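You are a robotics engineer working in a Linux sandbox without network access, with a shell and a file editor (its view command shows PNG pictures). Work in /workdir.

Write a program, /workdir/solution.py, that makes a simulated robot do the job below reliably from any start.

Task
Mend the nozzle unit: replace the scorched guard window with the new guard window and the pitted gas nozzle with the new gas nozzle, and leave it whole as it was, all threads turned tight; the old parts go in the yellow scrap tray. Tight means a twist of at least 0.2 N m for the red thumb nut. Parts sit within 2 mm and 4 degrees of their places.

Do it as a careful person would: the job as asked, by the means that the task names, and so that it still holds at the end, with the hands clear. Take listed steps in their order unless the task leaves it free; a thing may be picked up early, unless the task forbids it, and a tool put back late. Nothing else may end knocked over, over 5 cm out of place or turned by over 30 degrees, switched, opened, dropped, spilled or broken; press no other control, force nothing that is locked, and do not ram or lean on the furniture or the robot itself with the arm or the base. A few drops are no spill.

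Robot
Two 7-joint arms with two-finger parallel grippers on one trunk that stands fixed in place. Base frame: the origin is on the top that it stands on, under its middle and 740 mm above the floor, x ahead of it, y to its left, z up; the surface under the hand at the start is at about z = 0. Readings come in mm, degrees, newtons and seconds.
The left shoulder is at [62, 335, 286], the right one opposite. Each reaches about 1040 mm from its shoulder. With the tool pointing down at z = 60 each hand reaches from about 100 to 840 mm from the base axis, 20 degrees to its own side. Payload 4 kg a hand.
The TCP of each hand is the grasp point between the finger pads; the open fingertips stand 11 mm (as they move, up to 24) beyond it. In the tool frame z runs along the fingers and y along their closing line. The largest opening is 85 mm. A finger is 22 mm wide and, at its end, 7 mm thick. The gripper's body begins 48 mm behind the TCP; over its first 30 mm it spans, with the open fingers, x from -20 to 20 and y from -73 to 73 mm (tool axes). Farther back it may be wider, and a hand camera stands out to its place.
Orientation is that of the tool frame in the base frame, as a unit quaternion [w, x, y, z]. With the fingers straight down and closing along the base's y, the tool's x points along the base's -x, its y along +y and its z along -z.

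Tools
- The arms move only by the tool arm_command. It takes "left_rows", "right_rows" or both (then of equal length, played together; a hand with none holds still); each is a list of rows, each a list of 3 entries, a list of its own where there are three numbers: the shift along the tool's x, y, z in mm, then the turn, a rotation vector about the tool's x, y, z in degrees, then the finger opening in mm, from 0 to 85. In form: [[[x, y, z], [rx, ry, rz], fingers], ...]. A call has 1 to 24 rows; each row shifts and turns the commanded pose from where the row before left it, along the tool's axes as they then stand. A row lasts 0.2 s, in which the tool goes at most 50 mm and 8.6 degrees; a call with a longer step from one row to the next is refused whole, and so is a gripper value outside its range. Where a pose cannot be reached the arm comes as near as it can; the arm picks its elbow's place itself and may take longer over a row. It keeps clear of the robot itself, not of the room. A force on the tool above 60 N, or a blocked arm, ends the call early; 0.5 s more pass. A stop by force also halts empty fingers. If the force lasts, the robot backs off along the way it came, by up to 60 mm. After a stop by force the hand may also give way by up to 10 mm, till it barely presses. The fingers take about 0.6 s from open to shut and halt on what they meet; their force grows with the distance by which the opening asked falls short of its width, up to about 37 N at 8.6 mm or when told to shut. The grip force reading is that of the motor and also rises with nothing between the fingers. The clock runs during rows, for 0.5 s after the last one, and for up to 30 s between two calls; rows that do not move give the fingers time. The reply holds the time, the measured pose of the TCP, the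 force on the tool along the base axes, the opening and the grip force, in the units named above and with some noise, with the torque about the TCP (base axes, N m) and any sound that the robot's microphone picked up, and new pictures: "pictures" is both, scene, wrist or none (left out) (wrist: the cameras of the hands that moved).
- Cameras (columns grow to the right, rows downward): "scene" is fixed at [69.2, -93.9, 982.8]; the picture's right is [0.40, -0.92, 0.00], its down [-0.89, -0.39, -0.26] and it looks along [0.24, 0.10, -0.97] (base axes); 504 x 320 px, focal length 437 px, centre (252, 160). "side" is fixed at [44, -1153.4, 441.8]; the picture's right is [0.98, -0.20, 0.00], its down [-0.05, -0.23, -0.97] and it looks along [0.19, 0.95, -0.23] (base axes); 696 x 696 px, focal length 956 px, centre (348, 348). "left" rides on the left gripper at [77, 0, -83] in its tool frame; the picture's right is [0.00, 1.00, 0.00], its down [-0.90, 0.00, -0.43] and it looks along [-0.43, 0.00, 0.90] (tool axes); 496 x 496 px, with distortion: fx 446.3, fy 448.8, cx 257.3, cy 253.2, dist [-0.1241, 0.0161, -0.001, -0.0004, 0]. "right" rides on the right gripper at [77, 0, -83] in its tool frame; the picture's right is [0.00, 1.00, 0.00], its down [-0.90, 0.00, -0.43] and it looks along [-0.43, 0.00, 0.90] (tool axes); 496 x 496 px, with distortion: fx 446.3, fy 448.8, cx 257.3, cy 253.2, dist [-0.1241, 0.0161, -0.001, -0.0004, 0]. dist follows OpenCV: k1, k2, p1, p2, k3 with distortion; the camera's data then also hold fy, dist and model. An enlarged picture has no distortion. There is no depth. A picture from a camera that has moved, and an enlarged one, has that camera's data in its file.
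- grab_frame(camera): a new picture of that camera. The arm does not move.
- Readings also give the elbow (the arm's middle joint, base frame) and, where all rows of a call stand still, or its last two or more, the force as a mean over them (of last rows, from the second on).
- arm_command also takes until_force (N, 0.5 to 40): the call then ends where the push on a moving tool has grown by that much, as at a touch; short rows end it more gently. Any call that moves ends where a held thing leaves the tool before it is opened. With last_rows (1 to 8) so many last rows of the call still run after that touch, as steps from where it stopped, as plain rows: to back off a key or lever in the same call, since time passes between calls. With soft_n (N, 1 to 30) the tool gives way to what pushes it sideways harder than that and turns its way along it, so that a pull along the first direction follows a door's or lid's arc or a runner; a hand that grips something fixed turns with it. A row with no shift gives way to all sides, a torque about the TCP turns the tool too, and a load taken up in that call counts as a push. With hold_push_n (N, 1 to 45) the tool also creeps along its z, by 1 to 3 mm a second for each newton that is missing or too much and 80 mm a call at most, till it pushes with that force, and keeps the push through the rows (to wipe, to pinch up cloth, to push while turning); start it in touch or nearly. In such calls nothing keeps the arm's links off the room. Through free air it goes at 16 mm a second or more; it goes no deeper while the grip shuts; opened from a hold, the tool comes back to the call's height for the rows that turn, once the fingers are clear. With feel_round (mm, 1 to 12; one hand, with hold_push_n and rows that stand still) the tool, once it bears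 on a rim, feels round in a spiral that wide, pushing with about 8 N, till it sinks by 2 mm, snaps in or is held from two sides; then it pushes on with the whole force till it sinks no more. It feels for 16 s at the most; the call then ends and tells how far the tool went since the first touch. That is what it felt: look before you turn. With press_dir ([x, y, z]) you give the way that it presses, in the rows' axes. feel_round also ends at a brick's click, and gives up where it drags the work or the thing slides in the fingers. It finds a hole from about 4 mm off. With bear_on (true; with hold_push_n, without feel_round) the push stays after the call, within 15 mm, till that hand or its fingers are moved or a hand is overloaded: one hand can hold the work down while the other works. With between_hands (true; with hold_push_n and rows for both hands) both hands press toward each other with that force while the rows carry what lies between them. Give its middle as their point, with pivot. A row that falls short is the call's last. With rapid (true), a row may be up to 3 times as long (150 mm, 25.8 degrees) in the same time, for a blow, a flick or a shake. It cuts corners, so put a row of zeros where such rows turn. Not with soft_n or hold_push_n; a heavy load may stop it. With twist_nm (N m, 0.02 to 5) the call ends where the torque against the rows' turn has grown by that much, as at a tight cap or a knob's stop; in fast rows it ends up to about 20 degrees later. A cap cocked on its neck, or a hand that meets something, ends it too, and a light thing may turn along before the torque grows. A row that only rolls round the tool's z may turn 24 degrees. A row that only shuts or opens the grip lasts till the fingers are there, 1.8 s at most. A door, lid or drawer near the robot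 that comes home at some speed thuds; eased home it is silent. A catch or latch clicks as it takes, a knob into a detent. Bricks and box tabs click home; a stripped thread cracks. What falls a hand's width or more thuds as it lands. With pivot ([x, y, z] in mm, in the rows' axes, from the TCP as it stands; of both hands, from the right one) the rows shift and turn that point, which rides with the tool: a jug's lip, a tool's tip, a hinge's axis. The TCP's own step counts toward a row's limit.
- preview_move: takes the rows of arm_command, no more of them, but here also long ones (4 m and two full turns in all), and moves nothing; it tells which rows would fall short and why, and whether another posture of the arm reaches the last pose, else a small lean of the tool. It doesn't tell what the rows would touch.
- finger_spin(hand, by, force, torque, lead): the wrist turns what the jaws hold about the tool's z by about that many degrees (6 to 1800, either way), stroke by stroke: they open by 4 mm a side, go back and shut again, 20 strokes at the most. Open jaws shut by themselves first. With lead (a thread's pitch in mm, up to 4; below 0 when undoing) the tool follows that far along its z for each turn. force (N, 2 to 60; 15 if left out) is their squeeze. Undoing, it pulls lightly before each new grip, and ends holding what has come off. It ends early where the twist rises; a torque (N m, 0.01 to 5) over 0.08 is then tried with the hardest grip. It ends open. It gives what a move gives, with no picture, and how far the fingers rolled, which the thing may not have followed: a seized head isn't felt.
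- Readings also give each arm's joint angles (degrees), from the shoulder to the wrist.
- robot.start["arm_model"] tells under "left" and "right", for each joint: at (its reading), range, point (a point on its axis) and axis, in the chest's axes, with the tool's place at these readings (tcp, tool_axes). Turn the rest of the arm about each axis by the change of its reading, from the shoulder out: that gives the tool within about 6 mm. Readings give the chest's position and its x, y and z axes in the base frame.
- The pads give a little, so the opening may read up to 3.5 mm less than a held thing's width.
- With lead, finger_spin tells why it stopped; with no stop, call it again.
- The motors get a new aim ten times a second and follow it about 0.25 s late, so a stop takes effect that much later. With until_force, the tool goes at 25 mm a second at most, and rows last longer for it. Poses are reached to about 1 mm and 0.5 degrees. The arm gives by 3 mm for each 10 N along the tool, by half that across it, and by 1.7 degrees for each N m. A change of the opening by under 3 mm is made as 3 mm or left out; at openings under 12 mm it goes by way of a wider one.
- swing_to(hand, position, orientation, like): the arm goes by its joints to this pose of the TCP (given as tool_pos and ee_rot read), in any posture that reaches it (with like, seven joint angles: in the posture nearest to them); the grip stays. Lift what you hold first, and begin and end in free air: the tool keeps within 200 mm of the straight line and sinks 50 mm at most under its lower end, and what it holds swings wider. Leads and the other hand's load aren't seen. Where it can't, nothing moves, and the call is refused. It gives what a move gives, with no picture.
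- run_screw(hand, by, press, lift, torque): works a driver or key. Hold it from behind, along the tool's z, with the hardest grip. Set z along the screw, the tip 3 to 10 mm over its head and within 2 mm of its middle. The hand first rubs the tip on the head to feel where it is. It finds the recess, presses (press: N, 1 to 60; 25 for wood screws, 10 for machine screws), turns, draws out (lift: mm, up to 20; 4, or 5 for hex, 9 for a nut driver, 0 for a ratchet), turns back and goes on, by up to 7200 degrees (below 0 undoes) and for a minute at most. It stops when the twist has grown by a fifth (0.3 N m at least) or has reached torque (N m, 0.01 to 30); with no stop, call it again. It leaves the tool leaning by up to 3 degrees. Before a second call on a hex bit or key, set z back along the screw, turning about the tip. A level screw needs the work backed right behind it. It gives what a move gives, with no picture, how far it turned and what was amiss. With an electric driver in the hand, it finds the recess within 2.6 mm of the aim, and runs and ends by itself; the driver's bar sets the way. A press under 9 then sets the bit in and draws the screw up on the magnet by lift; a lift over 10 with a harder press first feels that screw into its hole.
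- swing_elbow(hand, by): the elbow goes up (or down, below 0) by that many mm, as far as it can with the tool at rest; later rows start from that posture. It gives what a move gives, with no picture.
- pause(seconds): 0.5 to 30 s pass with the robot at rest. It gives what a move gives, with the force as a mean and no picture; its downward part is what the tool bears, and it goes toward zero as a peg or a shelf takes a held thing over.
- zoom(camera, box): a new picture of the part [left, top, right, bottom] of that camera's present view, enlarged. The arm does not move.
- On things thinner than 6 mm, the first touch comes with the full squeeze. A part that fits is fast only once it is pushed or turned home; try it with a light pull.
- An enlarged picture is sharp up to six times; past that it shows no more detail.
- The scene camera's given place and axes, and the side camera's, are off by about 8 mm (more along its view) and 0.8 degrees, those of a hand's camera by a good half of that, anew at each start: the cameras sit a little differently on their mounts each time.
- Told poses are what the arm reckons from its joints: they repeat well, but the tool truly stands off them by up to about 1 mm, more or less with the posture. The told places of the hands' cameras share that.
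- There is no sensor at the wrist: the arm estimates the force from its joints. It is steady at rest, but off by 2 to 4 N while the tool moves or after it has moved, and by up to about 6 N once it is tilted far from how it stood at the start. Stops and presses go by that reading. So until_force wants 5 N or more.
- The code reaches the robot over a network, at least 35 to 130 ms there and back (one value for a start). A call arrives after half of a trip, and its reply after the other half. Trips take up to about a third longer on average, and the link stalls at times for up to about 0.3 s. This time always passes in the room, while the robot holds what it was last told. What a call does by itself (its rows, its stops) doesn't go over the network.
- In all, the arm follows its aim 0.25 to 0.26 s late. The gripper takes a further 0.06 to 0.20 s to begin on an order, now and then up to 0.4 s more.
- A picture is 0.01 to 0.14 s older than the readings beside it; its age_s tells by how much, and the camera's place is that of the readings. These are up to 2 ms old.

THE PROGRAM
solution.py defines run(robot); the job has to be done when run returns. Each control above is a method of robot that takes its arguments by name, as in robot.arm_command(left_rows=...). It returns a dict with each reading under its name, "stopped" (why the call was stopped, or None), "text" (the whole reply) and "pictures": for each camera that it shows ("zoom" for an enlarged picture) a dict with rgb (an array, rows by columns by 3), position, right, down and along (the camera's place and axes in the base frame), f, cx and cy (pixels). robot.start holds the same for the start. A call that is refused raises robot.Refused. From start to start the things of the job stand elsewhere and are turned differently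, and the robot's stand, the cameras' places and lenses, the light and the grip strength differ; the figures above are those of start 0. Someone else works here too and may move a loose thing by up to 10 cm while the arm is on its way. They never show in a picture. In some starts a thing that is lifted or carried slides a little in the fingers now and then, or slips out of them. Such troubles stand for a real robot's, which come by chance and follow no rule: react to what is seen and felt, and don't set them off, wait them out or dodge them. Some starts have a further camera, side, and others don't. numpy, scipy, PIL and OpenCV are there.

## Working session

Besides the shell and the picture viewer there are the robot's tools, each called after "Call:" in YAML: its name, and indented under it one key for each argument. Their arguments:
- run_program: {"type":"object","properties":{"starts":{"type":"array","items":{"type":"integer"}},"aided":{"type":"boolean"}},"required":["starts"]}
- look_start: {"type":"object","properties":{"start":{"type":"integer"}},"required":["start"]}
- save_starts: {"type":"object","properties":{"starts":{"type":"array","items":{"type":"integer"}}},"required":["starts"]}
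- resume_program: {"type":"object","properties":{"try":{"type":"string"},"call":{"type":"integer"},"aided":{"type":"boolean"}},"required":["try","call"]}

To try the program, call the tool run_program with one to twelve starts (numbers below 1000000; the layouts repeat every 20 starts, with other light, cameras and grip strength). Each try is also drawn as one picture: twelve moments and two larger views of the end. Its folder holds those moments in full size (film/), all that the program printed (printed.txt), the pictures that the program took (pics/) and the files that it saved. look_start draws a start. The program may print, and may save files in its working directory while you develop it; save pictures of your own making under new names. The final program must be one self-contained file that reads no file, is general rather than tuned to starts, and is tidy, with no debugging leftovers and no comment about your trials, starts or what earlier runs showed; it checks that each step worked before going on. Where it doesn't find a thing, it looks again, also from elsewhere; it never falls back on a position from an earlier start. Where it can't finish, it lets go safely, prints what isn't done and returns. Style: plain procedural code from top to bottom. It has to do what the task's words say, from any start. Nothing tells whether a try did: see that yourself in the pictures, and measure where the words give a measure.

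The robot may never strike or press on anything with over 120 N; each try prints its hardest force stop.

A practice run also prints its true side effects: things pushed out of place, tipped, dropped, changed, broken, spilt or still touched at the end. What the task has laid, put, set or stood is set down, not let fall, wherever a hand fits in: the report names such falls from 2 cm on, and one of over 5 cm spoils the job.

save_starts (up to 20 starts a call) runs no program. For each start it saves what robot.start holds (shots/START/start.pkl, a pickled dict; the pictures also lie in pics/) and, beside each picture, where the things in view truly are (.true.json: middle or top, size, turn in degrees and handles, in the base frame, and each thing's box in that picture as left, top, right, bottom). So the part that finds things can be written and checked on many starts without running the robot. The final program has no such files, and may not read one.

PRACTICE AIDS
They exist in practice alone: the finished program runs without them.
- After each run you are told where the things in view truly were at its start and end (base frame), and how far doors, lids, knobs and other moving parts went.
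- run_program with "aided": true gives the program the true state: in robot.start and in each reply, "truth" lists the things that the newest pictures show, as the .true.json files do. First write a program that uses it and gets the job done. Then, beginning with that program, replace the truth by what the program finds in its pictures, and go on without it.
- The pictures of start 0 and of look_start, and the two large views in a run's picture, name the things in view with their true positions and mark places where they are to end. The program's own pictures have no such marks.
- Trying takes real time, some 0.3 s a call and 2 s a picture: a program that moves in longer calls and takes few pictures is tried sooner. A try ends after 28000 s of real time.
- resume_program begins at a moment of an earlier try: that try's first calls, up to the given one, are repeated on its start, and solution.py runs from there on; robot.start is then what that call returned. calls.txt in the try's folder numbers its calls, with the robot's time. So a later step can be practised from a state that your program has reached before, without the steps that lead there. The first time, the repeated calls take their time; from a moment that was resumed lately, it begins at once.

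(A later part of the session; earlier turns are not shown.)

```bash
cd /workdir; ls; ls dev dev/p runs | head -100; cat dev/p/a_head.py dev/p/b_shapes.py dev/p/c_vision.py
```

```text
dev
pics
runs
shots
solution.py
start0
dev:
a.png
b.png
build.py
cal.pkl
dbg.py
e1.py
e2.py
e3.py
e4.py
e5.py
ev.py
fake.py
lg.sh
lib0.py
lib1.py
mk.py
mont.py
off.py
p
scenes0.png
scenes1.png
summ.py
t1.py
t2.py
t2b.py
t2c.py
t3.py
t4.py
t5.py
t6.py
t7.py
view.py

dev/p:
a_head.py
b_shapes.py
c_vision.py
d_world.py
e_motion.py
f_job.py

runs:
002_start0
003_start0
004_start0
005_start0
005_start20
005_start40
006_start100
006_start120
006_start140
006_start160
006_start180
006_start200
006_start220
006_start240
006_start260
006_start280
006_start60
006_start80
007_start0
007_start20
008_start0
008_start1
008_start2
008_start3
009_start0
009_start1
009_start2
009_start3
010_start10
010_start11
010_start12
010_start13
010_start14
010_start16
010_start4
010_start5
010_start6
010_start7
010_start8
010_start9
"""Mend the nozzle unit: new guard window, new gas nozzle, old ones into the scrap tray.

Lengths are in mm, angles in degrees, poses are 4 x 4 matrices in the base frame.
Things are found by colour, measured by fitting their edges in the hand cameras,
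and moved with whichever hand reaches them with room to spare.
"""
import cv2
import numpy as np
from scipy.optimize import least_squares
from scipy.spatial.transform import Rotation


# ---------------------------------------------------------------- poses

def pose(x=0.0, y=0.0, z=0.0, yaw=0.0, pitch=0.0, roll=0.0):
    """A shift, then turns about z, y and x."""
    (cz, cy, cx), (sz, sy, sx) = (f(np.radians([yaw, pitch, roll])) for f in (np.cos, np.sin))
    return np.array([[cz * cy, cz * sy * sx - sz * cx, cz * sy * cx + sz * sx, x],
                     [sz * cy, sz * sy * sx + cz * cx, sz * sy * cx - cz * sx, y],
                     [-sy, cy * sx, cy * cx, z],
                     [0.0, 0.0, 0.0, 1.0]])


inv = np.linalg.inv


def apply(T, points):
    """Points moved by one pose, or by each of a stack of poses."""
    return points @ np.swapaxes(T[..., :3, :3], -1, -2) + T[..., None, :3, 3]


def wrap(angle):
    return (angle + 180.0) % 360.0 - 180.0


def yaw_of(T):
    return np.degrees(np.arctan2(T[..., 1, 0], T[..., 0, 0]))


def angle_between(a, b):
    return np.degrees(np.arccos(np.clip(np.sum(a * b, axis=-1), -1.0, 1.0)))


def unit_length(v):
    return v / (np.linalg.norm(v, axis=-1, keepdims=True) + 1e-9)


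def distance(A, B):
    return np.linalg.norm(A[:3, 3] - B[:3, 3])


# ---------------------------------------------------------------- shapes

def prism(z0, z1, r, r_top=None, size=None, at=(0, 0), hole=False, rims="tb"):
    """A cylinder, a cone or, with size, a box with corner radius r; rims names its sharp edges."""
    half = (0.0, 0.0) if size is None else (size[0] / 2 - r, size[1] / 2 - r)
    return dict(z=(z0, z1), r=(r, r if r_top is None else r_top), half=half, at=at,
                hole=hole, rims=rims)


def box(x0, x1, y0, y1, z0, z1, rims=""):
    return prism(z0, z1, 0.5, size=(abs(x1 - x0), abs(y1 - y0)),
                 at=((x0 + x1) / 2, (y0 + y1) / 2), rims=rims)


STUDS = ((-52, 0), (52, 0))
STUD_TOP = 106.0
# Each shape begins with its widest prism; holes follow what they are cut from.
SHAPES = {
    "nut": [prism(5, 16, 13.5), prism(0, 5, 8, rims="b"), prism(0, 16, 4.3, hole=True, rims="t")],
    "window": [prism(0, 14, 21), prism(0, 14, 17, hole=True, rims="t")],
    "nozzle": [prism(0, 6, 17), prism(6, 26, 13, rims="b"), prism(26, 48, 13, 6.5, rims="t"),
               prism(0, 48, 4.3, hole=True, rims="t")],
    "retainer": [prism(0, 6, 14, size=(132, 54)), prism(0, 6, 14, hole=True)]
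                + [prism(0, 6, 4.8, at=at, hole=True, rims="t") for at in STUDS],
    "block": [prism(0, 26, 14, size=(132, 54)), prism(20, 26, 17.9, hole=True, rims="t"),
              prism(0, 20, 10.8, hole=True, rims="t")]
             + [prism(0, 26, 4.8, at=at, hole=True, rims="t") for at in STUDS],
    "stand": [prism(0, 6, 0.5, size=(130, 96), rims="t"), prism(6, 56, 30, rims=""),
              prism(54, 66, 14, size=(132, 54)), prism(62, 66, 21.8, hole=True, rims="t")]
             + [prism(66, STUD_TOP, 4, at=at, rims="") for at in STUDS],
    "tray": [prism(0, 30, 9, 12, size=(144, 124)), prism(4, 30, 9, size=(144, 124), hole=True, rims="t")],
    "leaflet": [prism(0, 2, 0.5, size=(420, 297), rims="t")],
}

# Bounds on log(red / green), log(blue / green) and log brightness, all relative to the table top.
COLOURS = {
    "table": ((-0.05, -0.07, -0.9), (0.05, 0.06, 0.6)),
    "red": ((0.6, -0.3, -9.0), (9.0, 0.5, 9.0)),
    "blue": ((-9.0, 0.38, -9.0), (-0.3, 9.0, 9.0)),
    "white": ((-0.14, 0.065, -1.0), (0.04, 0.25, 9.0)),
    "copper": ((0.2, -0.7, -1.25), (0.85, 0.12, 9.0)),
    "brass": ((-0.12, -1.2, -1.0), (0.24, -0.1, 9.0)),
    "yellow": ((-0.05, -9.0, -9.0), (0.33, -0.3, 9.0)),
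    "burnt": ((0.04, -9.0, -9.0), (0.55, 0.14, -0.75)),
    "brown": ((0.06, -9.0, -9.0), (0.5, 0.08, -0.45)),
}


def fingertip(opening):
    """How far the fingertips stand beyond the TCP."""
    return 24.2 - 57.15 * (1 - np.sqrt(1 - ((opening / 2 - 6) / 57.15) ** 2))


def hand_shape(opening):
    tip, y = fingertip(opening), opening / 2
    shape = [box(-11, 11, s * y, s * (y + 7), tip - 38, tip) for s in (-1, 1)]
    shape += [box(-11, 11, s * (y + 7), s * (y + 14), tip - 38, tip - 6) for s in (-1, 1)]
    shape += [box(-18, 18, s * y, s * (y + 33), tip - 62, tip - 38) for s in (-1, 1)]
    return shape + [box(-20, 20, -73, 73, -85, -48), prism(-340, -60, 48, rims=""),
                    box(55, 102, -18, 18, -115, -68), box(-64, -40, -18, 18, -122, -78),
                    box(40, 87, -47, 47, -162, -133)]


def outline(part, level, step):
    """Evenly spaced points round the lower (0) or upper (1) rim of a prism."""
    turn = np.radians(np.repeat([0, 90, 180, 270], 10) + np.tile(np.linspace(0, 90, 10), 4))
    corners = np.repeat([[1, 1], [-1, 1], [-1, -1], [1, -1]], 10, axis=0) * part["half"]
    line = part["at"] + corners + part["r"][level] * np.c_[np.cos(turn), np.sin(turn)]
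    line = np.vstack([line, line[:1]])
    along = np.r_[0, np.cumsum(np.linalg.norm(np.diff(line, axis=0), axis=1))]
    s = np.linspace(0, along[-1], max(16, int(along[-1] / step)), endpoint=False)
    return np.c_[np.interp(s, along, line[:, 0]), np.interp(s, along, line[:, 1]),
                 np.full(len(s), float(part["z"][level]))]


def inside(shape, points, skin=0.0):
    """Which points lie in the shape, deeper than skin."""
    solid = np.zeros(points.shape[:-1], bool)
    for part in shape:
        (z0, z1), (r0, r1) = part["z"], part["r"]
        depth = -skin if part["hole"] else skin
        layer = (points[..., 2] > z0 + min(depth, 0)) & (points[..., 2] < z1 - min(depth, 0))
        p = points[layer]
        out = np.maximum(np.abs(p[:, :2] - part["at"]) - part["half"], 0)
        layer[layer] = np.hypot(*out.T) < r0 + (r1 - r0) * (p[:, 2] - z0) / (z1 - z0) - depth
        solid = solid & ~layer if part["hole"] else solid | layer
    return solid


def filling(shape, count):
    """Up to count points strewn through the shape."""
    rims = np.vstack([outline(part, level, 10) for part in shape for level in (0, 1)])
    points = np.random.default_rng(0).uniform(rims.min(axis=0), rims.max(axis=0), (8 * count, 3))
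    return points[inside(shape, points)][:count]


def sharp_edges(shape, eye, step):
    """Points and directions along a shape's rims, and along its outline as seen from eye."""
    points, directions = [], []
    for part in shape:
        for level in (0, 1):
            if "bt"[level] in part["rims"]:
                rim = outline(part, level, step)
                points.append(rim)
                directions.append(np.roll(rim, -1, axis=0) - np.roll(rim, 1, axis=0))
        (z0, z1), (r0, r1) = part["z"], part["r"]
        towards = eye[:2] - part["at"]
        cosine = (r0 + (r1 - r0) * (eye[2] - z0) / (z1 - z0)) / (np.hypot(*towards) + 1e-6)
        if part["rims"] and not part["hole"] and not any(part["half"]) and abs(cosine) < 1:
            for turn in np.arctan2(towards[1], towards[0]) + np.array([-1, 1]) * np.arccos(cosine):
                ends = np.c_[part["at"] + np.outer([r0, r1], [np.cos(turn), np.sin(turn)]), [z0, z1]]
                share = np.linspace(0.1, 0.9, max(2, int((z1 - z0) / step)))[:, None]
                points.append(ends[0] + share * (ends[1] - ends[0]))
                directions.append(np.repeat([ends[1] - ends[0]], len(share), axis=0))
    return np.vstack(points), unit_length(np.vstack(directions))


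# ---------------------------------------------------------------- pictures

def camera_pose(picture):
    T = pose(*picture["position"])
    T[:3, :3] = Rotation.from_matrix(np.c_[picture["right"], picture["down"], picture["along"]]).as_matrix()
    return T


def make_shot(picture, T):
    """A picture taken from pose T, with the maps that the searches and fits work on."""
    rgb = picture["rgb"].astype(np.float32)
    soft = cv2.GaussianBlur(np.log(rgb + 30), (0, 0), 0.8)
    gx, gy = (cv2.Sobel(soft, -1, dx, 1 - dx) / 8 for dx in (1, 0))
    energy = (gx * gx + gy * gy).sum(axis=2)
    faint = float(np.clip(3 * np.sqrt(np.median(energy)), 0.02, 0.04))
    grain = np.dstack([(gx * gx - gy * gy).sum(axis=2), 2 * (gx * gy).sum(axis=2)])
    grain = cv2.GaussianBlur(grain / (energy[..., None] + 4 * faint ** 2), (0, 0), 1.0)
    red, green, blue = np.moveaxis(np.log(cv2.GaussianBlur(rgb, (0, 0), 0.8) + 12), 2, 0)
    tint = np.dstack([red - green, blue - green, (red + green + blue) / 3])
    beige = tint[cv2.inRange(tint, (-0.1, -0.3, 4.4), (0.16, -0.07, 5.6)) > 0]
    table = np.median(beige, axis=0) if len(beige) > 2000 else np.float32([0.04, -0.14, 5.15])
    return dict(T=T, f=np.array([picture["f"], picture.get("fy", picture["f"])]),
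                c=np.array([picture["cx"], picture["cy"]]), dist=picture.get("dist", np.zeros(5)),
                size=np.array(rgb.shape[1::-1]), soft=soft, faint=faint, grain=grain,
                tint=tint - table, fingers=[])


def project(shot, points):
    q = (points - shot["T"][:3, 3]) @ shot["T"][:3, :3]
    x, y = (np.clip(q[..., k] / np.maximum(q[..., 2], 1e-3), -1.2, 1.2) for k in (0, 1))
    k1, k2, p1, p2, k3 = shot["dist"]
    r2 = x * x + y * y
    gain = 1 + r2 * (k1 + r2 * (k2 + r2 * k3))
    return shot["c"] + shot["f"] * np.stack([x * gain + 2 * p1 * x * y + p2 * (r2 + 2 * x * x),
                                             y * gain + 2 * p2 * x * y + p1 * (r2 + 2 * y * y)], axis=-1)


def in_picture(shot, uv):
    return np.all((uv > 4) & (uv < shot["size"] - 5), axis=-1)


def pixels(image, uv):
    index = np.rint(uv).astype(int)
    return image[np.clip(index[..., 1], 0, image.shape[0] - 1), np.clip(index[..., 0], 0, image.shape[1] - 1)]


def fill(image, uv, value):
    cv2.fillConvexPoly(image, cv2.convexHull(np.rint(uv).astype(np.int32)), float(value))


def in_sight(shot, points, bodies):
    """Which points the camera sees past the bodies, a list of (shape, pose)."""
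    seen = in_picture(shot, project(shot, points))
    rays = shot["T"][:3, 3] - points[seen]
    steps = np.r_[0.7, 1.5, np.arange(3.0, 60, 2.5), np.arange(60.0, 280, 5)]
    steps = np.minimum(steps, np.linalg.norm(rays, axis=1)[:, None] - 40)
    samples = points[seen, None] + unit_length(rays)[:, None] * steps[..., None]
    hidden = np.zeros(len(rays), bool)
    for shape, T in bodies:
        hidden |= inside(shape, apply(inv(T), samples), skin=0.1).any(axis=1)
    seen[seen] = ~hidden
    return seen


def visible_edges(shot, bodies, others):
    """The points on the bodies' edges that are in sight, and their normals in the picture."""
    eye = shot["T"][:3, 3]
    points, directions = [], []
    for shape, T in bodies:
        step = np.clip(np.linalg.norm(eye - T[:3, 3]) / 70, 1.5, 5)
        p, d = sharp_edges(shape, apply(inv(T), eye[None])[0], step)
        points.append(apply(T, p))
        directions.append(d @ T[:3, :3].T)
    points, directions = np.vstack(points), np.vstack(directions)
    seen = in_sight(shot, points, bodies + others)
    points, directions = points[seen], directions[seen]
    along = unit_length(project(shot, points + 0.2 * directions) - project(shot, points))
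    return points, along[:, ::-1] * [1, -1]


def edge_scores(shot, points, normals, moves):
    """How well the edge points lie on like-running picture edges after each of the moves."""
    doubled = np.c_[normals[:, 0] ** 2 - normals[:, 1] ** 2, 2 * normals[:, 0] * normals[:, 1]]
    grain = pixels(shot["grain"], project(shot, apply(moves, points)))
    return (grain * doubled).sum(axis=-1).mean(axis=-1)


def edge_offsets(shot, uv, normals, reach):
    """Pixels along each normal to the nearest clear edge, and that edge's weight."""
    s = np.arange(-reach - 1.0, reach + 1.01, 0.5)
    grid = (uv[:, None] + normals[:, None] * s[:, None]).astype(np.float32)
    profile = cv2.remap(shot["soft"], grid, None, cv2.INTER_LINEAR, borderMode=cv2.BORDER_REPLICATE)
    slope = np.linalg.norm(profile[:, 2:] - profile[:, :-2], axis=2)
    before, here, after, s = slope[:, :-2], slope[:, 1:-1], slope[:, 2:], s[2:-2]
    merit = np.sqrt(here) * ((here >= before) & (here > after)) * np.exp(-(s / reach) ** 2)
    best = np.arange(len(uv)), merit.argmax(axis=1)
    shift = 0.25 * (after - before)[best] / np.maximum((2 * here - before - after)[best], 1e-6)
    weight = np.clip(here[best] / shot["faint"] - 0.5, 0, 1) * (merit[best] > 0)
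    return s[best[1]] + np.clip(shift, -0.25, 0.25), weight


def fit_edges(shot, bodies, others, frame, spans, play):
    """The rigid move that lays the bodies' edges on the picture's, and the share of them that fit.

    Moves are x, y, z, yaw, pitch, roll in frame. They are tried on a grid within
    spans first, then refined; play is how far each is likely to be off."""
    points, normals = visible_edges(shot, bodies, others)
    if len(points) < 25:
        return np.eye(4), 0.0
    back = inv(frame)
    uv = project(shot, points)
    nudges = np.array([frame @ pose(*row) @ back for row in 0.01 * np.eye(6)])
    shifts = (project(shot, apply(nudges, points)) - uv) / 0.01
    steps = 2.5 / (np.sqrt(((shifts * normals).sum(axis=2) ** 2).mean(axis=1) * 2) + 1e-6)
    axes = [np.linspace(-span, span, 2 * int(np.ceil(span / step)) + 1) for span, step in zip(spans, steps)]
    grid = np.stack(np.meshgrid(*axes), axis=-1).reshape(-1, 6)
    moves = np.tile(np.eye(4), (len(grid), 1, 1))
    moves[:, :3, :3] = Rotation.from_euler("ZYX", grid[:, 3:], degrees=True).as_matrix()
    moves[:, :3, 3] = grid[:, :3]
    few = slice(None, None, 1 + len(points) // 200)
    scores = np.concatenate([edge_scores(shot, points[few], normals[few], frame @ moves[k:k + 2000] @ back)
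                             for k in range(0, len(moves), 2000)])
    x = grid[np.argmax(scores - 0.02 * ((grid / (np.array(spans) + 1e-6)) ** 2).sum(axis=1))]
    stiffness = 9.0 / np.maximum(play, 1e-3) ** 2
    for reach in (4, 3, 2.5, 2.5):
        move = frame @ pose(*x) @ back
        if reach != 2.5:
            points, normals = visible_edges(shot, [(shape, move @ T) for shape, T in bodies], others)
            if len(points) < 25:
                return np.eye(4), 0.0
            points = apply(inv(move), points)
        uv = project(shot, apply(move, points))
        offset, weight = edge_offsets(shot, uv, normals, reach)
        nudges = np.array([frame @ pose(*(x + row)) @ back for row in 0.01 * np.eye(6)])
        J = ((project(shot, apply(nudges, points)) - uv) * normals).sum(axis=2).T / 0.01
        change = np.zeros(6)
        for _ in range(5):
            w = weight / (1 + ((offset - J @ change) / (0.3 * reach)) ** 2) ** 2
            change = np.linalg.solve(J.T * w @ J + np.diag(stiffness), J.T * w @ offset - stiffness * x)
        x = x + change
    return frame @ pose(*x) @ back, float(np.mean(weight * (np.abs(offset - J @ change) < 1.5)))


def colour_map(shot, colour):
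    return (cv2.inRange(shot["tint"], *COLOURS[colour]) > 0).astype(np.float32)


def colour_hits(shot, shape, colour, rest, yaws, centre, radius, others):
    """The poses, turned from rest and within radius of centre, that best cover the colour, with scores."""
    unknown = np.ones(shot["size"][::-1], np.uint8)
    unknown[1:-1, 1:-1] = 0
    for other, T in others:
        for part in other:
            rims = apply(T, np.vstack([outline(part, level, 20) for level in (0, 1)]))
            if not part["hole"]:
                fill(unknown, project(shot, rims), 1)
    match = colour_map(shot, colour) * (1 - unknown)
    step = np.clip(shape[0]["half"][0] / 15 + 2.5, 2.5, 12)
    span = np.arange(-radius, radius + step, step)
    grid = np.stack(np.meshgrid(centre[0] + span, centre[1] + span, [0.0]), axis=-1)[:, :, 0]
    body = apply(rest, filling(shape, 120))
    ring = apply(rest, outline(dict(shape[0], r=np.add(shape[0]["r"], 1.5 * step)), 1, 2.5 * step))
    spots = grid[cv2.blur(pixels(match, project(shot, grid + body.mean(axis=0))), (11, 11)) > 0.1]
    scores = np.zeros((len(spots), len(yaws)))
    for k, yaw in enumerate(yaws):
        for points, evidence in ((body, match + 0.4 * unknown), (ring, -0.8 * match - 0.15 * unknown)):
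            uv = project(shot, apply(pose(yaw=yaw), points) + spots[:, None])
            scores[:, k] += pixels(evidence, uv).mean(axis=1)
    hits = []
    while len(hits) < 12 and scores.size and scores.max() > 0.25:
        best, k = np.unravel_index(scores.argmax(), scores.shape)
        hits.append((pose(*spots[best], yaw=yaws[k]) @ rest, scores[best, k]))
        scores[np.linalg.norm(spots - spots[best], axis=1) < 5 * step] = 0
    return hits
```

```bash
cd /workdir; cat dev/p/d_world.py dev/p/e_motion.py
```

```text
# ---------------------------------------------------------------- what is known

COLOUR_OF = {"old window": "brown", "new window": "brass", "old nozzle": "burnt", "new nozzle": "copper",
             "block": "blue", "retainer": "white", "first nut": "red", "second nut": "red",
             "tray": "yellow", "leaflet": "white"}
SEATS = {"stand": pose(), "old window": pose(z=62), "new window": pose(z=62), "block": pose(z=66),
         "old nozzle": pose(z=86), "new nozzle": pose(z=86), "retainer": pose(z=92),
         "first nut": pose(*STUDS[0], 98), "second nut": pose(*STUDS[1], 98)}
ROUND = ("nut", "window", "nozzle")
TRAY_FLOOR = 4.0

now = {}        # the robot, its last reply, the working hand, what that holds and how
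arms = {}       # for each hand: shoulder, opening asked, camera mount, where it sees the unit
places = {}     # poses of the things that stand free
seated = []     # the parts that make up the unit at present


def kind(name):
    return name.split()[-1]


def where(name):
    if name in seated:
        return arms[now["hand"]]["unit"] @ SEATS[name]
    if name == now["held"]:
        return tool_pose() @ now["in hand"]
    return places[name]


def bodies(names):
    return [(SHAPES[kind(name)], where(name)) for name in names]


def all_but(*names):
    return bodies(name for name in seated + list(places) + [now["held"]] if name and name not in names)


def in_tray(T):
    return "tray" in places and bool(np.all(np.abs((inv(places["tray"]) @ T)[:2, 3]) < (66, 56)))


def measure(shot, name, T, frame, spans, play):
    """The thing's pose near T and how well it fits the picture; (None, 0) if it isn't there."""
    shape, others = SHAPES[kind(name)], all_but(name) + shot["fingers"]
    move, fit = fit_edges(shot, [(shape, T)], others, frame, spans, play)
    points = apply(move @ T, filling(shape, 150))
    points = points[in_sight(shot, points, others)]
    colour = pixels(colour_map(shot, COLOUR_OF[name]), project(shot, points)).sum() / max(len(points), 25)
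    return (move @ T, fit + colour) if fit > 0.45 and colour > (0.1 if fit > 0.85 else 0.4) else (None, 0)


def measure_standing(shot, name, T, span):
    """Measures a thing that stands within span of T."""
    turn = 0 if kind(name) in ROUND else 1
    return measure(shot, name, T, pose(*T[:3, 3]), (span, span, 0, 5 * turn, 0, 0), (20, 20, 0, 10 * turn, 0, 0))


def spot(shot, name, centre, radius, support="table"):
    """Searches a picture for a thing on the table or in the tray, and notes its place."""
    rest, yaws = pose(z=TRAY_FLOOR if support == "tray" else 0), np.arange(-90.0, 90.0, 7.5)
    if name == "leaflet":
        rest, yaws = pose(z=132.5, roll=63), yaw_of(where("stand")) + np.r_[-32:33:4, 148:213:4]
    elif kind(name) in ROUND:
        yaws = [0.0]
    elif name in places:
        yaws = yaws + yaw_of(places[name])
    hits = colour_hits(shot, SHAPES[kind(name)], COLOUR_OF[name], rest, yaws, centre, radius,
                       all_but(name, support) + shot["fingers"])
    best, best_merit = None, 0.0
    for T, score in [hit for hit in hits if support == "table" or in_tray(hit[0])][:4]:
        T, fit = measure_standing(shot, name, T, dict(leaflet=24, tray=8).get(name, 5))
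        if T is not None and fit + 2 * score > best_merit:
            best, best_merit = T, fit + 2 * score
    if best is not None:
        places[name] = best
    return best is not None


def whole_unit(T):
    names = ("stand", "block", "old nozzle", "retainer", "first nut", "second nut")
    return [(SHAPES[kind(name)], T @ SEATS[name]) for name in names]


def spot_unit(shot, centre, radius):
    """The pose in which a picture shows the whole unit, told by its pair of red nuts, or None."""
    hits = colour_hits(shot, SHAPES["nut"], "red", pose(z=98), [0.0], centre, radius, shot["fingers"])
    nuts = [T for T, score in hits if score > 0.5]
    best, best_fit = None, 0.45
    for k, A in enumerate(nuts):
        for B in nuts[:k]:
            if abs(distance(A, B) - 104) < 12:
                dx, dy = B[:2, 3] - A[:2, 3]
                T = pose(*(A + B)[:2, 3] / 2, yaw=np.degrees(np.arctan2(dy, dx)))
                move, fit = fit_edges(shot, whole_unit(T), shot["fingers"], T @ pose(z=98),
                                      (8, 8, 14, 3, 0, 0), (10, 10, 15, 5, 1, 1))
                if fit > best_fit:
                    best, best_fit = move @ T, fit
    return best


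def remeasure_unit(shot):
    """Corrects the unit's place, as the working hand reckons it, if enough of it shows."""
    frame = where("stand")
    move, fit = fit_edges(shot, bodies(seated), all_but(*seated) + shot["fingers"], frame,
                          (1.5, 1.5, 0, 0, 0, 0), (0.8, 0.8, 0, 0.3, 0, 0))
    if fit > 0.5:
        arms[now["hand"]]["unit"] = move @ frame


# ---------------------------------------------------------------- room and reach

CELL, MAP_ORIGIN, MAP_SIZE = 2.0, np.array([-200.0, -850.0]), (850, 600)
POST = [prism(0, 60, 50), box(-95, 88, -28, 28, 0, 115), box(-200, 15, -22, 22, 0, 900)]
ARM_BASE = [prism(0, 900, 56)]
UPPER_ARM, FOREARM, WRIST_TO_TCP = 420.0, 314.0, 310.0


def cells(points):
    return (points[..., :2] - MAP_ORIGIN) / CELL


def height_map(*without):
    """The height of all that stands on the table, the robot's own post and arm bases included."""
    heights = np.zeros(MAP_SIZE, np.float32)
    fixed = [(POST, pose())] + [(ARM_BASE, pose(*arm["shoulder"][:2])) for arm in arms.values()]
    for shape, T in fixed + all_but(now["held"], *without):
        layer = np.zeros_like(heights)
        for part in sorted(shape, key=lambda part: part["z"][1]):
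            rims = apply(T, np.vstack([outline(part, level, 6) for level in (0, 1)]))
            low, high = rims[:, 2].min(), rims[:, 2].max()
            if not part["hole"]:
                for level in np.arange(low, high, 12):
                    fill(layer, cells(rims[rims[:, 2] >= level]), min(high, level + 12))
            elif any(part["half"]):
                fill(layer, cells(rims), low)
        heights = np.maximum(heights, layer)
    return heights


def widened(heights, margin):
    size = 2 * int(round(margin / CELL)) + 1
    return cv2.dilate(heights, cv2.getStructuringElement(cv2.MORPH_ELLIPSE, (size, size)))


def hull_points(shape):
    rims = [outline(part, level, 9) for part in shape for level in (0, 1) if not part["hole"]]
    return np.vstack(rims + [filling(shape, 200)])


def posture(hand, tools):
    """For each tool pose, with the elbow up: the wrist's distance from the shoulder, its bend, its roll."""
    wrist = tools[:, :3, 3] - WRIST_TO_TCP * tools[:, :3, 2] - arms[hand]["shoulder"]
    reach = np.linalg.norm(wrist, axis=1)
    cosine = (reach ** 2 + FOREARM ** 2 - UPPER_ARM ** 2) / (2 * reach * FOREARM)
    slope = np.arcsin(wrist[:, 2] / reach) - np.arccos(np.clip(cosine, -1, 1))
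    forearm = np.c_[unit_length(wrist[:, :2]) * np.cos(slope)[:, None], np.sin(slope)]
    hinge = np.cross(forearm, tools[:, :3, 2])
    roll = np.arctan2((hinge * tools[:, :3, 0]).sum(axis=1), -(hinge * tools[:, :3, 1]).sum(axis=1))
    return reach, angle_between(forearm, tools[:, :3, 2]), np.degrees(roll)


def pose_costs(hand, tools, points, maps):
    """How awkward each tool pose is: infinite where it is out of reach or the points would touch.

    maps are height maps, widened by a narrow, a middling and a wide margin."""
    reach, bend, roll = posture(hand, tools)
    cost = (0.4 * np.maximum(np.abs(roll) - 100, 0) + 2 * np.maximum(28 - bend, 0)
            + 0.4 * np.maximum(reach - 600, 0) + 0.03 * np.abs(roll))
    free = (reach > 262) & (reach < 705) & (bend > 10) & (bend < 110) & (np.abs(roll) < 152)
    placed = apply(tools[free], points)
    touching = [(placed[..., 2] < pixels(heights, cells(placed))).sum(axis=1) for heights in maps]
    cost[free] += np.where(touching[0] > 0, np.inf, 14 * np.sqrt(touching[1]) + 5 * np.sqrt(touching[2]))
    return np.where(free, cost, np.inf)


def margin_maps(*without):
    heights = height_map(*without)
    return [widened(heights, margin) for margin in (2, 8, 18)]


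# ---------------------------------------------------------------- moving

def reading(what):
    return now["reply"][now["hand"] + "_" + what]


def tool_pose():
    w, x, y, z = reading("ee_rot")
    T = pose(*reading("tool_pos"))
    T[:3, :3] = Rotation.from_quat([x, y, z, w]).as_matrix()
    return T


def rows_through(poses):
    rows, last = [], tool_pose()
    for T in poses:
        step, last = inv(last) @ T, T
        turn = Rotation.from_matrix(step[:3, :3]).as_rotvec(degrees=True)
        rows.append([np.round(step[:3, 3], 4).tolist(), np.round(turn, 4).tolist(), arms[now["hand"]]["opening"]])
    return rows


def play(poses, **options):
    """Moves the working hand through the poses, a row each. False if the call was stopped."""
    now["reply"] = now["robot"].arm_command(**{now["hand"] + "_rows": rows_through(poses[:24])}, **options)
    if now["reply"]["stopped"]:
        return False
    return len(poses) <= 24 or play(straight(tool_pose(), poses[24], 48) + poses[25:], **options)


def straight(start, goal, step):
    """Poses along a straight way, at most step mm and 8 degrees apart."""
    turn = Rotation.from_matrix(start[:3, :3].T @ goal[:3, :3]).as_rotvec(degrees=True)
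    count = int(np.ceil(max(distance(start, goal) / step, np.linalg.norm(turn) / 8, 0.01)))
    poses = []
    for share in np.arange(1, count + 1) / count:
        poses.append(pose(*(start + share * (goal - start))[:3, 3]))
        poses[-1][:3, :3] = start[:3, :3] @ Rotation.from_rotvec(share * turn, degrees=True).as_matrix()
    return poses


def move(goal, step=30, **options):
    return play(straight(tool_pose(), goal, step), **options)


def rise(by, step=30, **options):
    return move(pose(z=by) @ tool_pose(), step, **options)


def set_fingers(opening):
    arms[now["hand"]]["opening"] = opening
    play([tool_pose()])


def way_to(goal):
    """Poses round the shoulder to the goal, each as high as the hand and its load need to pass."""
    arm, ends = arms[now["hand"]], np.array([tool_pose(), goal])
    x, y = (ends[:, :2, 3] - arm["shoulder"][:2]).T
    radius, azimuth = np.hypot(x, y), np.degrees(np.arctan2(y, x))
    angles = Rotation.from_matrix(ends[:, :3, :3]).as_euler("ZYX", degrees=True)
    angles[:, 2] %= 360
    roll_now = reading("joint angles")[6] * (1 if now["hand"] == "right" else -1)
    turn = azimuth[1] - azimuth[0] + posture(now["hand"], ends)[2][1] - roll_now
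    angles[1, 0] = angles[0, 0] + turn + wrap(angles[1, 0] - angles[0, 0] - turn)
    ends = np.c_[radius, azimuth, ends[:, 2, 3], angles]
    length = np.hypot(np.ptp(radius), np.radians(np.ptp(azimuth)) * radius.max())
    count = int(np.ceil(max(length / (28 if now["held"] else 42), np.linalg.norm(np.ptp(angles, axis=0)) / 7.8, 1)))
    way = np.array([pose(*arm["shoulder"][:2], yaw=a) @ pose(r, 0, z, yaw - a, pitch, roll)
                    for r, a, z, yaw, pitch, roll in np.linspace(*ends, count + 1)])
    points = hull_points(hand_shape(max(arm["opening"], reading("opening"))))
    if now["held"]:
        points = np.vstack([points, apply(now["in hand"], hull_points(SHAPES[kind(now["held"])]))])
    placed = apply(way, points)
    ground = np.clip(pixels(widened(height_map(), 18), cells(placed)), now["floor"], None)
    lifts = np.where(ground > 800, 0, ground + 14 - placed[..., 2]).max(axis=1)
    wrists = way[:, :3, 3] - WRIST_TO_TCP * way[:, :3, 2] - arm["shoulder"]
    lifts = np.maximum(lifts, np.sqrt(np.maximum(275 ** 2 - (wrists[:, :2] ** 2).sum(axis=1), 0)) - wrists[:, 2])
    heights = np.pad(way[:, 2, 3] + np.maximum(lifts, 0), 1, mode="edge")
    way[:, 2, 3] = np.maximum.reduce([heights[:-2], heights[1:-1], heights[2:]])
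    return list(way) + [goal]


def travel(goal, then=None):
    """Goes to the goal over all that is in the way, if it and the pose then are within reach."""
    way = way_to(goal)
    sample = way[:-2:1 + len(way) // 18] + way[-2:] + ([] if then is None else [then])
    preview = now["robot"].preview_move(**{now["hand"] + "_rows": rows_through(sample)})
    if "every row is in reach" not in preview["text"]:
        return False
    poses = [tool_pose()]
    for T in way:
        poses += straight(poses[-1], T, 32 if now["held"] else 48)
    if not play(poses[1:]):
        rise(30)
        return False
    return distance(tool_pose(), goal) < 6


def park():
    """Takes the working hand up and out to its own side, clear of the table and the other arm."""
    x, y, _ = arms[now["hand"]]["shoulder"]
    goal = pose(x, y, yaw=72 * np.sign(y)) @ pose(340, 0, 380, -70 * np.sign(y), 0, 180)
    if distance(tool_pose(), goal) > 20 and not travel(goal):
        rise(max(380 - tool_pose()[2, 3], 10))
        now["reply"] = now["robot"].swing_to(hand=now["hand"], position=goal[:3, 3].tolist(),
                                             orientation=np.roll(Rotation.from_matrix(goal[:3, :3]).as_quat(), 1).tolist())
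    now["reply"] = now["robot"].swing_elbow(hand=now["hand"], by=300)


def use(hand):
    if hand != now["hand"]:
        park()
        now["hand"] = hand


# ---------------------------------------------------------------- looking

def look():
    """A picture from the working hand's camera, taken at rest."""
    play([tool_pose()], pictures="wrist")
    arm, picture, tool = arms[now["hand"]], now["reply"]["pictures"][now["hand"]], tool_pose()
    told = arm.setdefault("told mount", inv(tool) @ camera_pose(picture))
    tool[:3, :3] = camera_pose(picture)[:3, :3] @ told[:3, :3].T
    shot = make_shot(picture, tool @ arm.get("mount", told))
    shot.update(tool=tool, fingers=[(hand_shape(max(reading("opening"), 0))[:6], tool)])
    return shot


def look_at_scene():
    park()
    picture = now["robot"].grab_frame(camera="scene")["pictures"]["scene"]
    return make_shot(picture, now["scene shift"] @ camera_pose(picture))


def views_of(hand, point, height):
    """Tool poses from which the hand's camera sees the point from all sides, and their costs."""
    views = np.array([pose(*point[:2], height, yaw) @ pose(x=0.36 * (height - point[2]) - 35, roll=180)
                      for yaw in range(0, 360, 15)])
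    return views, pose_costs(hand, views, hull_points(hand_shape(85)), margin_maps())


def look_over(point, height):
    """Takes a hand over the point and looks; None if neither gets there."""
    for hand in sorted(arms, key=lambda hand: hand != now["hand"]):
        views, costs = views_of(hand, point, height)
        if np.isfinite(costs.min()):
            use(hand)
            costs += 0.2 * np.abs(wrap(yaw_of(views) - yaw_of(tool_pose())))
            if travel(views[costs.argmin()]):
                return look()
    return None


def sweep(centre):
    """Hand camera pictures of the whole table, nearest to centre first, each with the point it shows."""
    points = [np.array([x, y, 0.0]) for x in (190, 400, 610) for y in (-420, -210, 0, 210, 420)]
    for point in sorted(points, key=lambda point: np.linalg.norm(point[:2] - centre)):
        shot = look_over(point, 320)
        if shot is not None:
            yield shot, point


def spot_anywhere(shot, name, centre, radius):
    if spot(shot, name, centre, radius):
        return True
    return name in SEATS and "tray" in places and spot(shot, name, places["tray"][:2, 3], 80, "tray")


def find(name):
    """Looks for a thing where it last was, then with the scene camera, then all over the table."""
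    last = places.get(name, where("stand"))[:2, 3]
    if name in places:
        shot = look_over([*last, 0], 240)
        if shot is not None and (back_in_seat(shot, name) or spot_anywhere(shot, name, last, 260)):
            return
    if not spot_anywhere(look_at_scene(), name, last, 520):
        if not any(spot_anywhere(shot, name, point, 300) for shot, point in sweep(last)):
            raise RuntimeError(f"the {name} is nowhere to be seen")


def back_in_seat(shot, name):
    """Whether the picture shows the part sitting properly in the unit; it is then noted as seated."""
    if name not in SEATS or distance(places[name], where("stand") @ pose(z=90)) > 130:
        return False
    seat = where("stand") @ SEATS[name]
    T, _ = measure(shot, name, seat, seat, (1, 1, 3, 0, 0, 0), (0.6, 0.6, 5, 0.3, 3, 3))
    if T is None or distance(T, seat) > 1.6 or angle_between(T[:3, 2], seat[:3, 2]) > 3:
        return False
    del places[name]
    seated.append(name)
    return True


def calibrate(hand, guess):
    """Looks at the unit from three sides to learn where the hand's camera and the unit really are."""
    use(hand)
    views, costs = views_of(hand, [*guess[:2, 3], 70], 225 if "leaflet" in places else 300)
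    rolls = posture(hand, views)[2]
    sightings = []
    for roll in sorted((-115, 0, 115), key=lambda roll: roll * (1 if hand == "left" else -1)):
        if travel(views[np.argmin(np.abs(rolls - roll) + 1e3 * np.isinf(costs))]):
            shot = look()
            T = spot_unit(shot, guess[:2, 3], 110)
            if T is not None:
                T = fit_edges(shot, whole_unit(T), shot["fingers"], T @ pose(z=98), [0] * 6, (9, 9, 9, 3, 2, 2))[0] @ T
                points = visible_edges(shot, whole_unit(T), shot["fingers"])[0]
                sightings.append((shot, apply(inv(T), points), project(shot, points)))
                guess = pose(*T[:2, 3], yaw=yaw_of(guess) + wrap(2 * (yaw_of(T) - yaw_of(guess))) / 2)
                if abs(wrap(yaw_of(T) - yaw_of(guess))) > 90:
                    sightings[-1][1][:, :2] *= -1

    def misses(x):
        errors = [project(dict(shot, T=shot["T"] @ pose(*x[:6])), apply(guess @ pose(*x[6:8], yaw=x[8]), points)) - uv
                  for shot, points, uv in sightings]
        return np.concatenate([e.ravel() / np.sqrt(len(e)) for e in errors] + [x[:6] / (30, 30, 30, 2, 2, 2)])

    if len(sightings) < 2:
        return False
    x = least_squares(misses, np.zeros(9)).x
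    arms[hand].update(mount=arms[hand]["told mount"] @ pose(*x[:6]), unit=guess @ pose(*x[6:8], yaw=x[8]))
    return np.linalg.norm(misses(x)) < 4


def survey():
    """Finds the unit and all the other things, and calibrates both hand cameras on the unit."""
    for hand in ("left", "right"):
        now["hand"] = hand
        park()
    scene = look_at_scene()
    seen = spot_unit(scene, (400, 0), 500)
    unit = seen
    if unit is None:
        sightings = (spot_unit(shot, point, 300) for shot, point in sweep((300, 0)))
        unit = next((T for T in sightings if T is not None), None)
    if unit is None:
        raise RuntimeError("the nozzle unit is nowhere to be seen")
    unit = pose(*unit[:2, 3], yaw=yaw_of(unit))
    for arm in arms.values():
        arm["unit"] = unit
    seated.extend(["stand", "old window", "block", "old nozzle", "retainer", "first nut", "second nut"])
    if spot(scene, "leaflet", unit[:2, 3], 360):
        now["floor"] = 50
    for hand in ("left", "right"):
        if not (calibrate(hand, unit) or calibrate(hand, arms[hand]["unit"])):
            raise RuntimeError(f"the {hand} hand's camera gives no clear view of the unit")
    if seen is not None:
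        now["scene shift"] = pose(*(where("stand") - unit)[:2, 3])
        scene["T"] = now["scene shift"] @ scene["T"]
    for name in ("leaflet", "tray", "new window", "new nozzle"):
        if not spot(scene, name, where("stand")[:2, 3], 360 if name == "leaflet" else 520):
            find(name)
    now["floor"] = 50
    rows, columns = np.indices(MAP_SIZE)
    uv = project(scene, np.dstack([MAP_ORIGIN + CELL * np.dstack([columns, rows]), 0 * rows]))
    now["bare table"] = (pixels(cv2.medianBlur(colour_map(scene, "table"), 3), uv) > 0) & in_picture(scene, uv)
```

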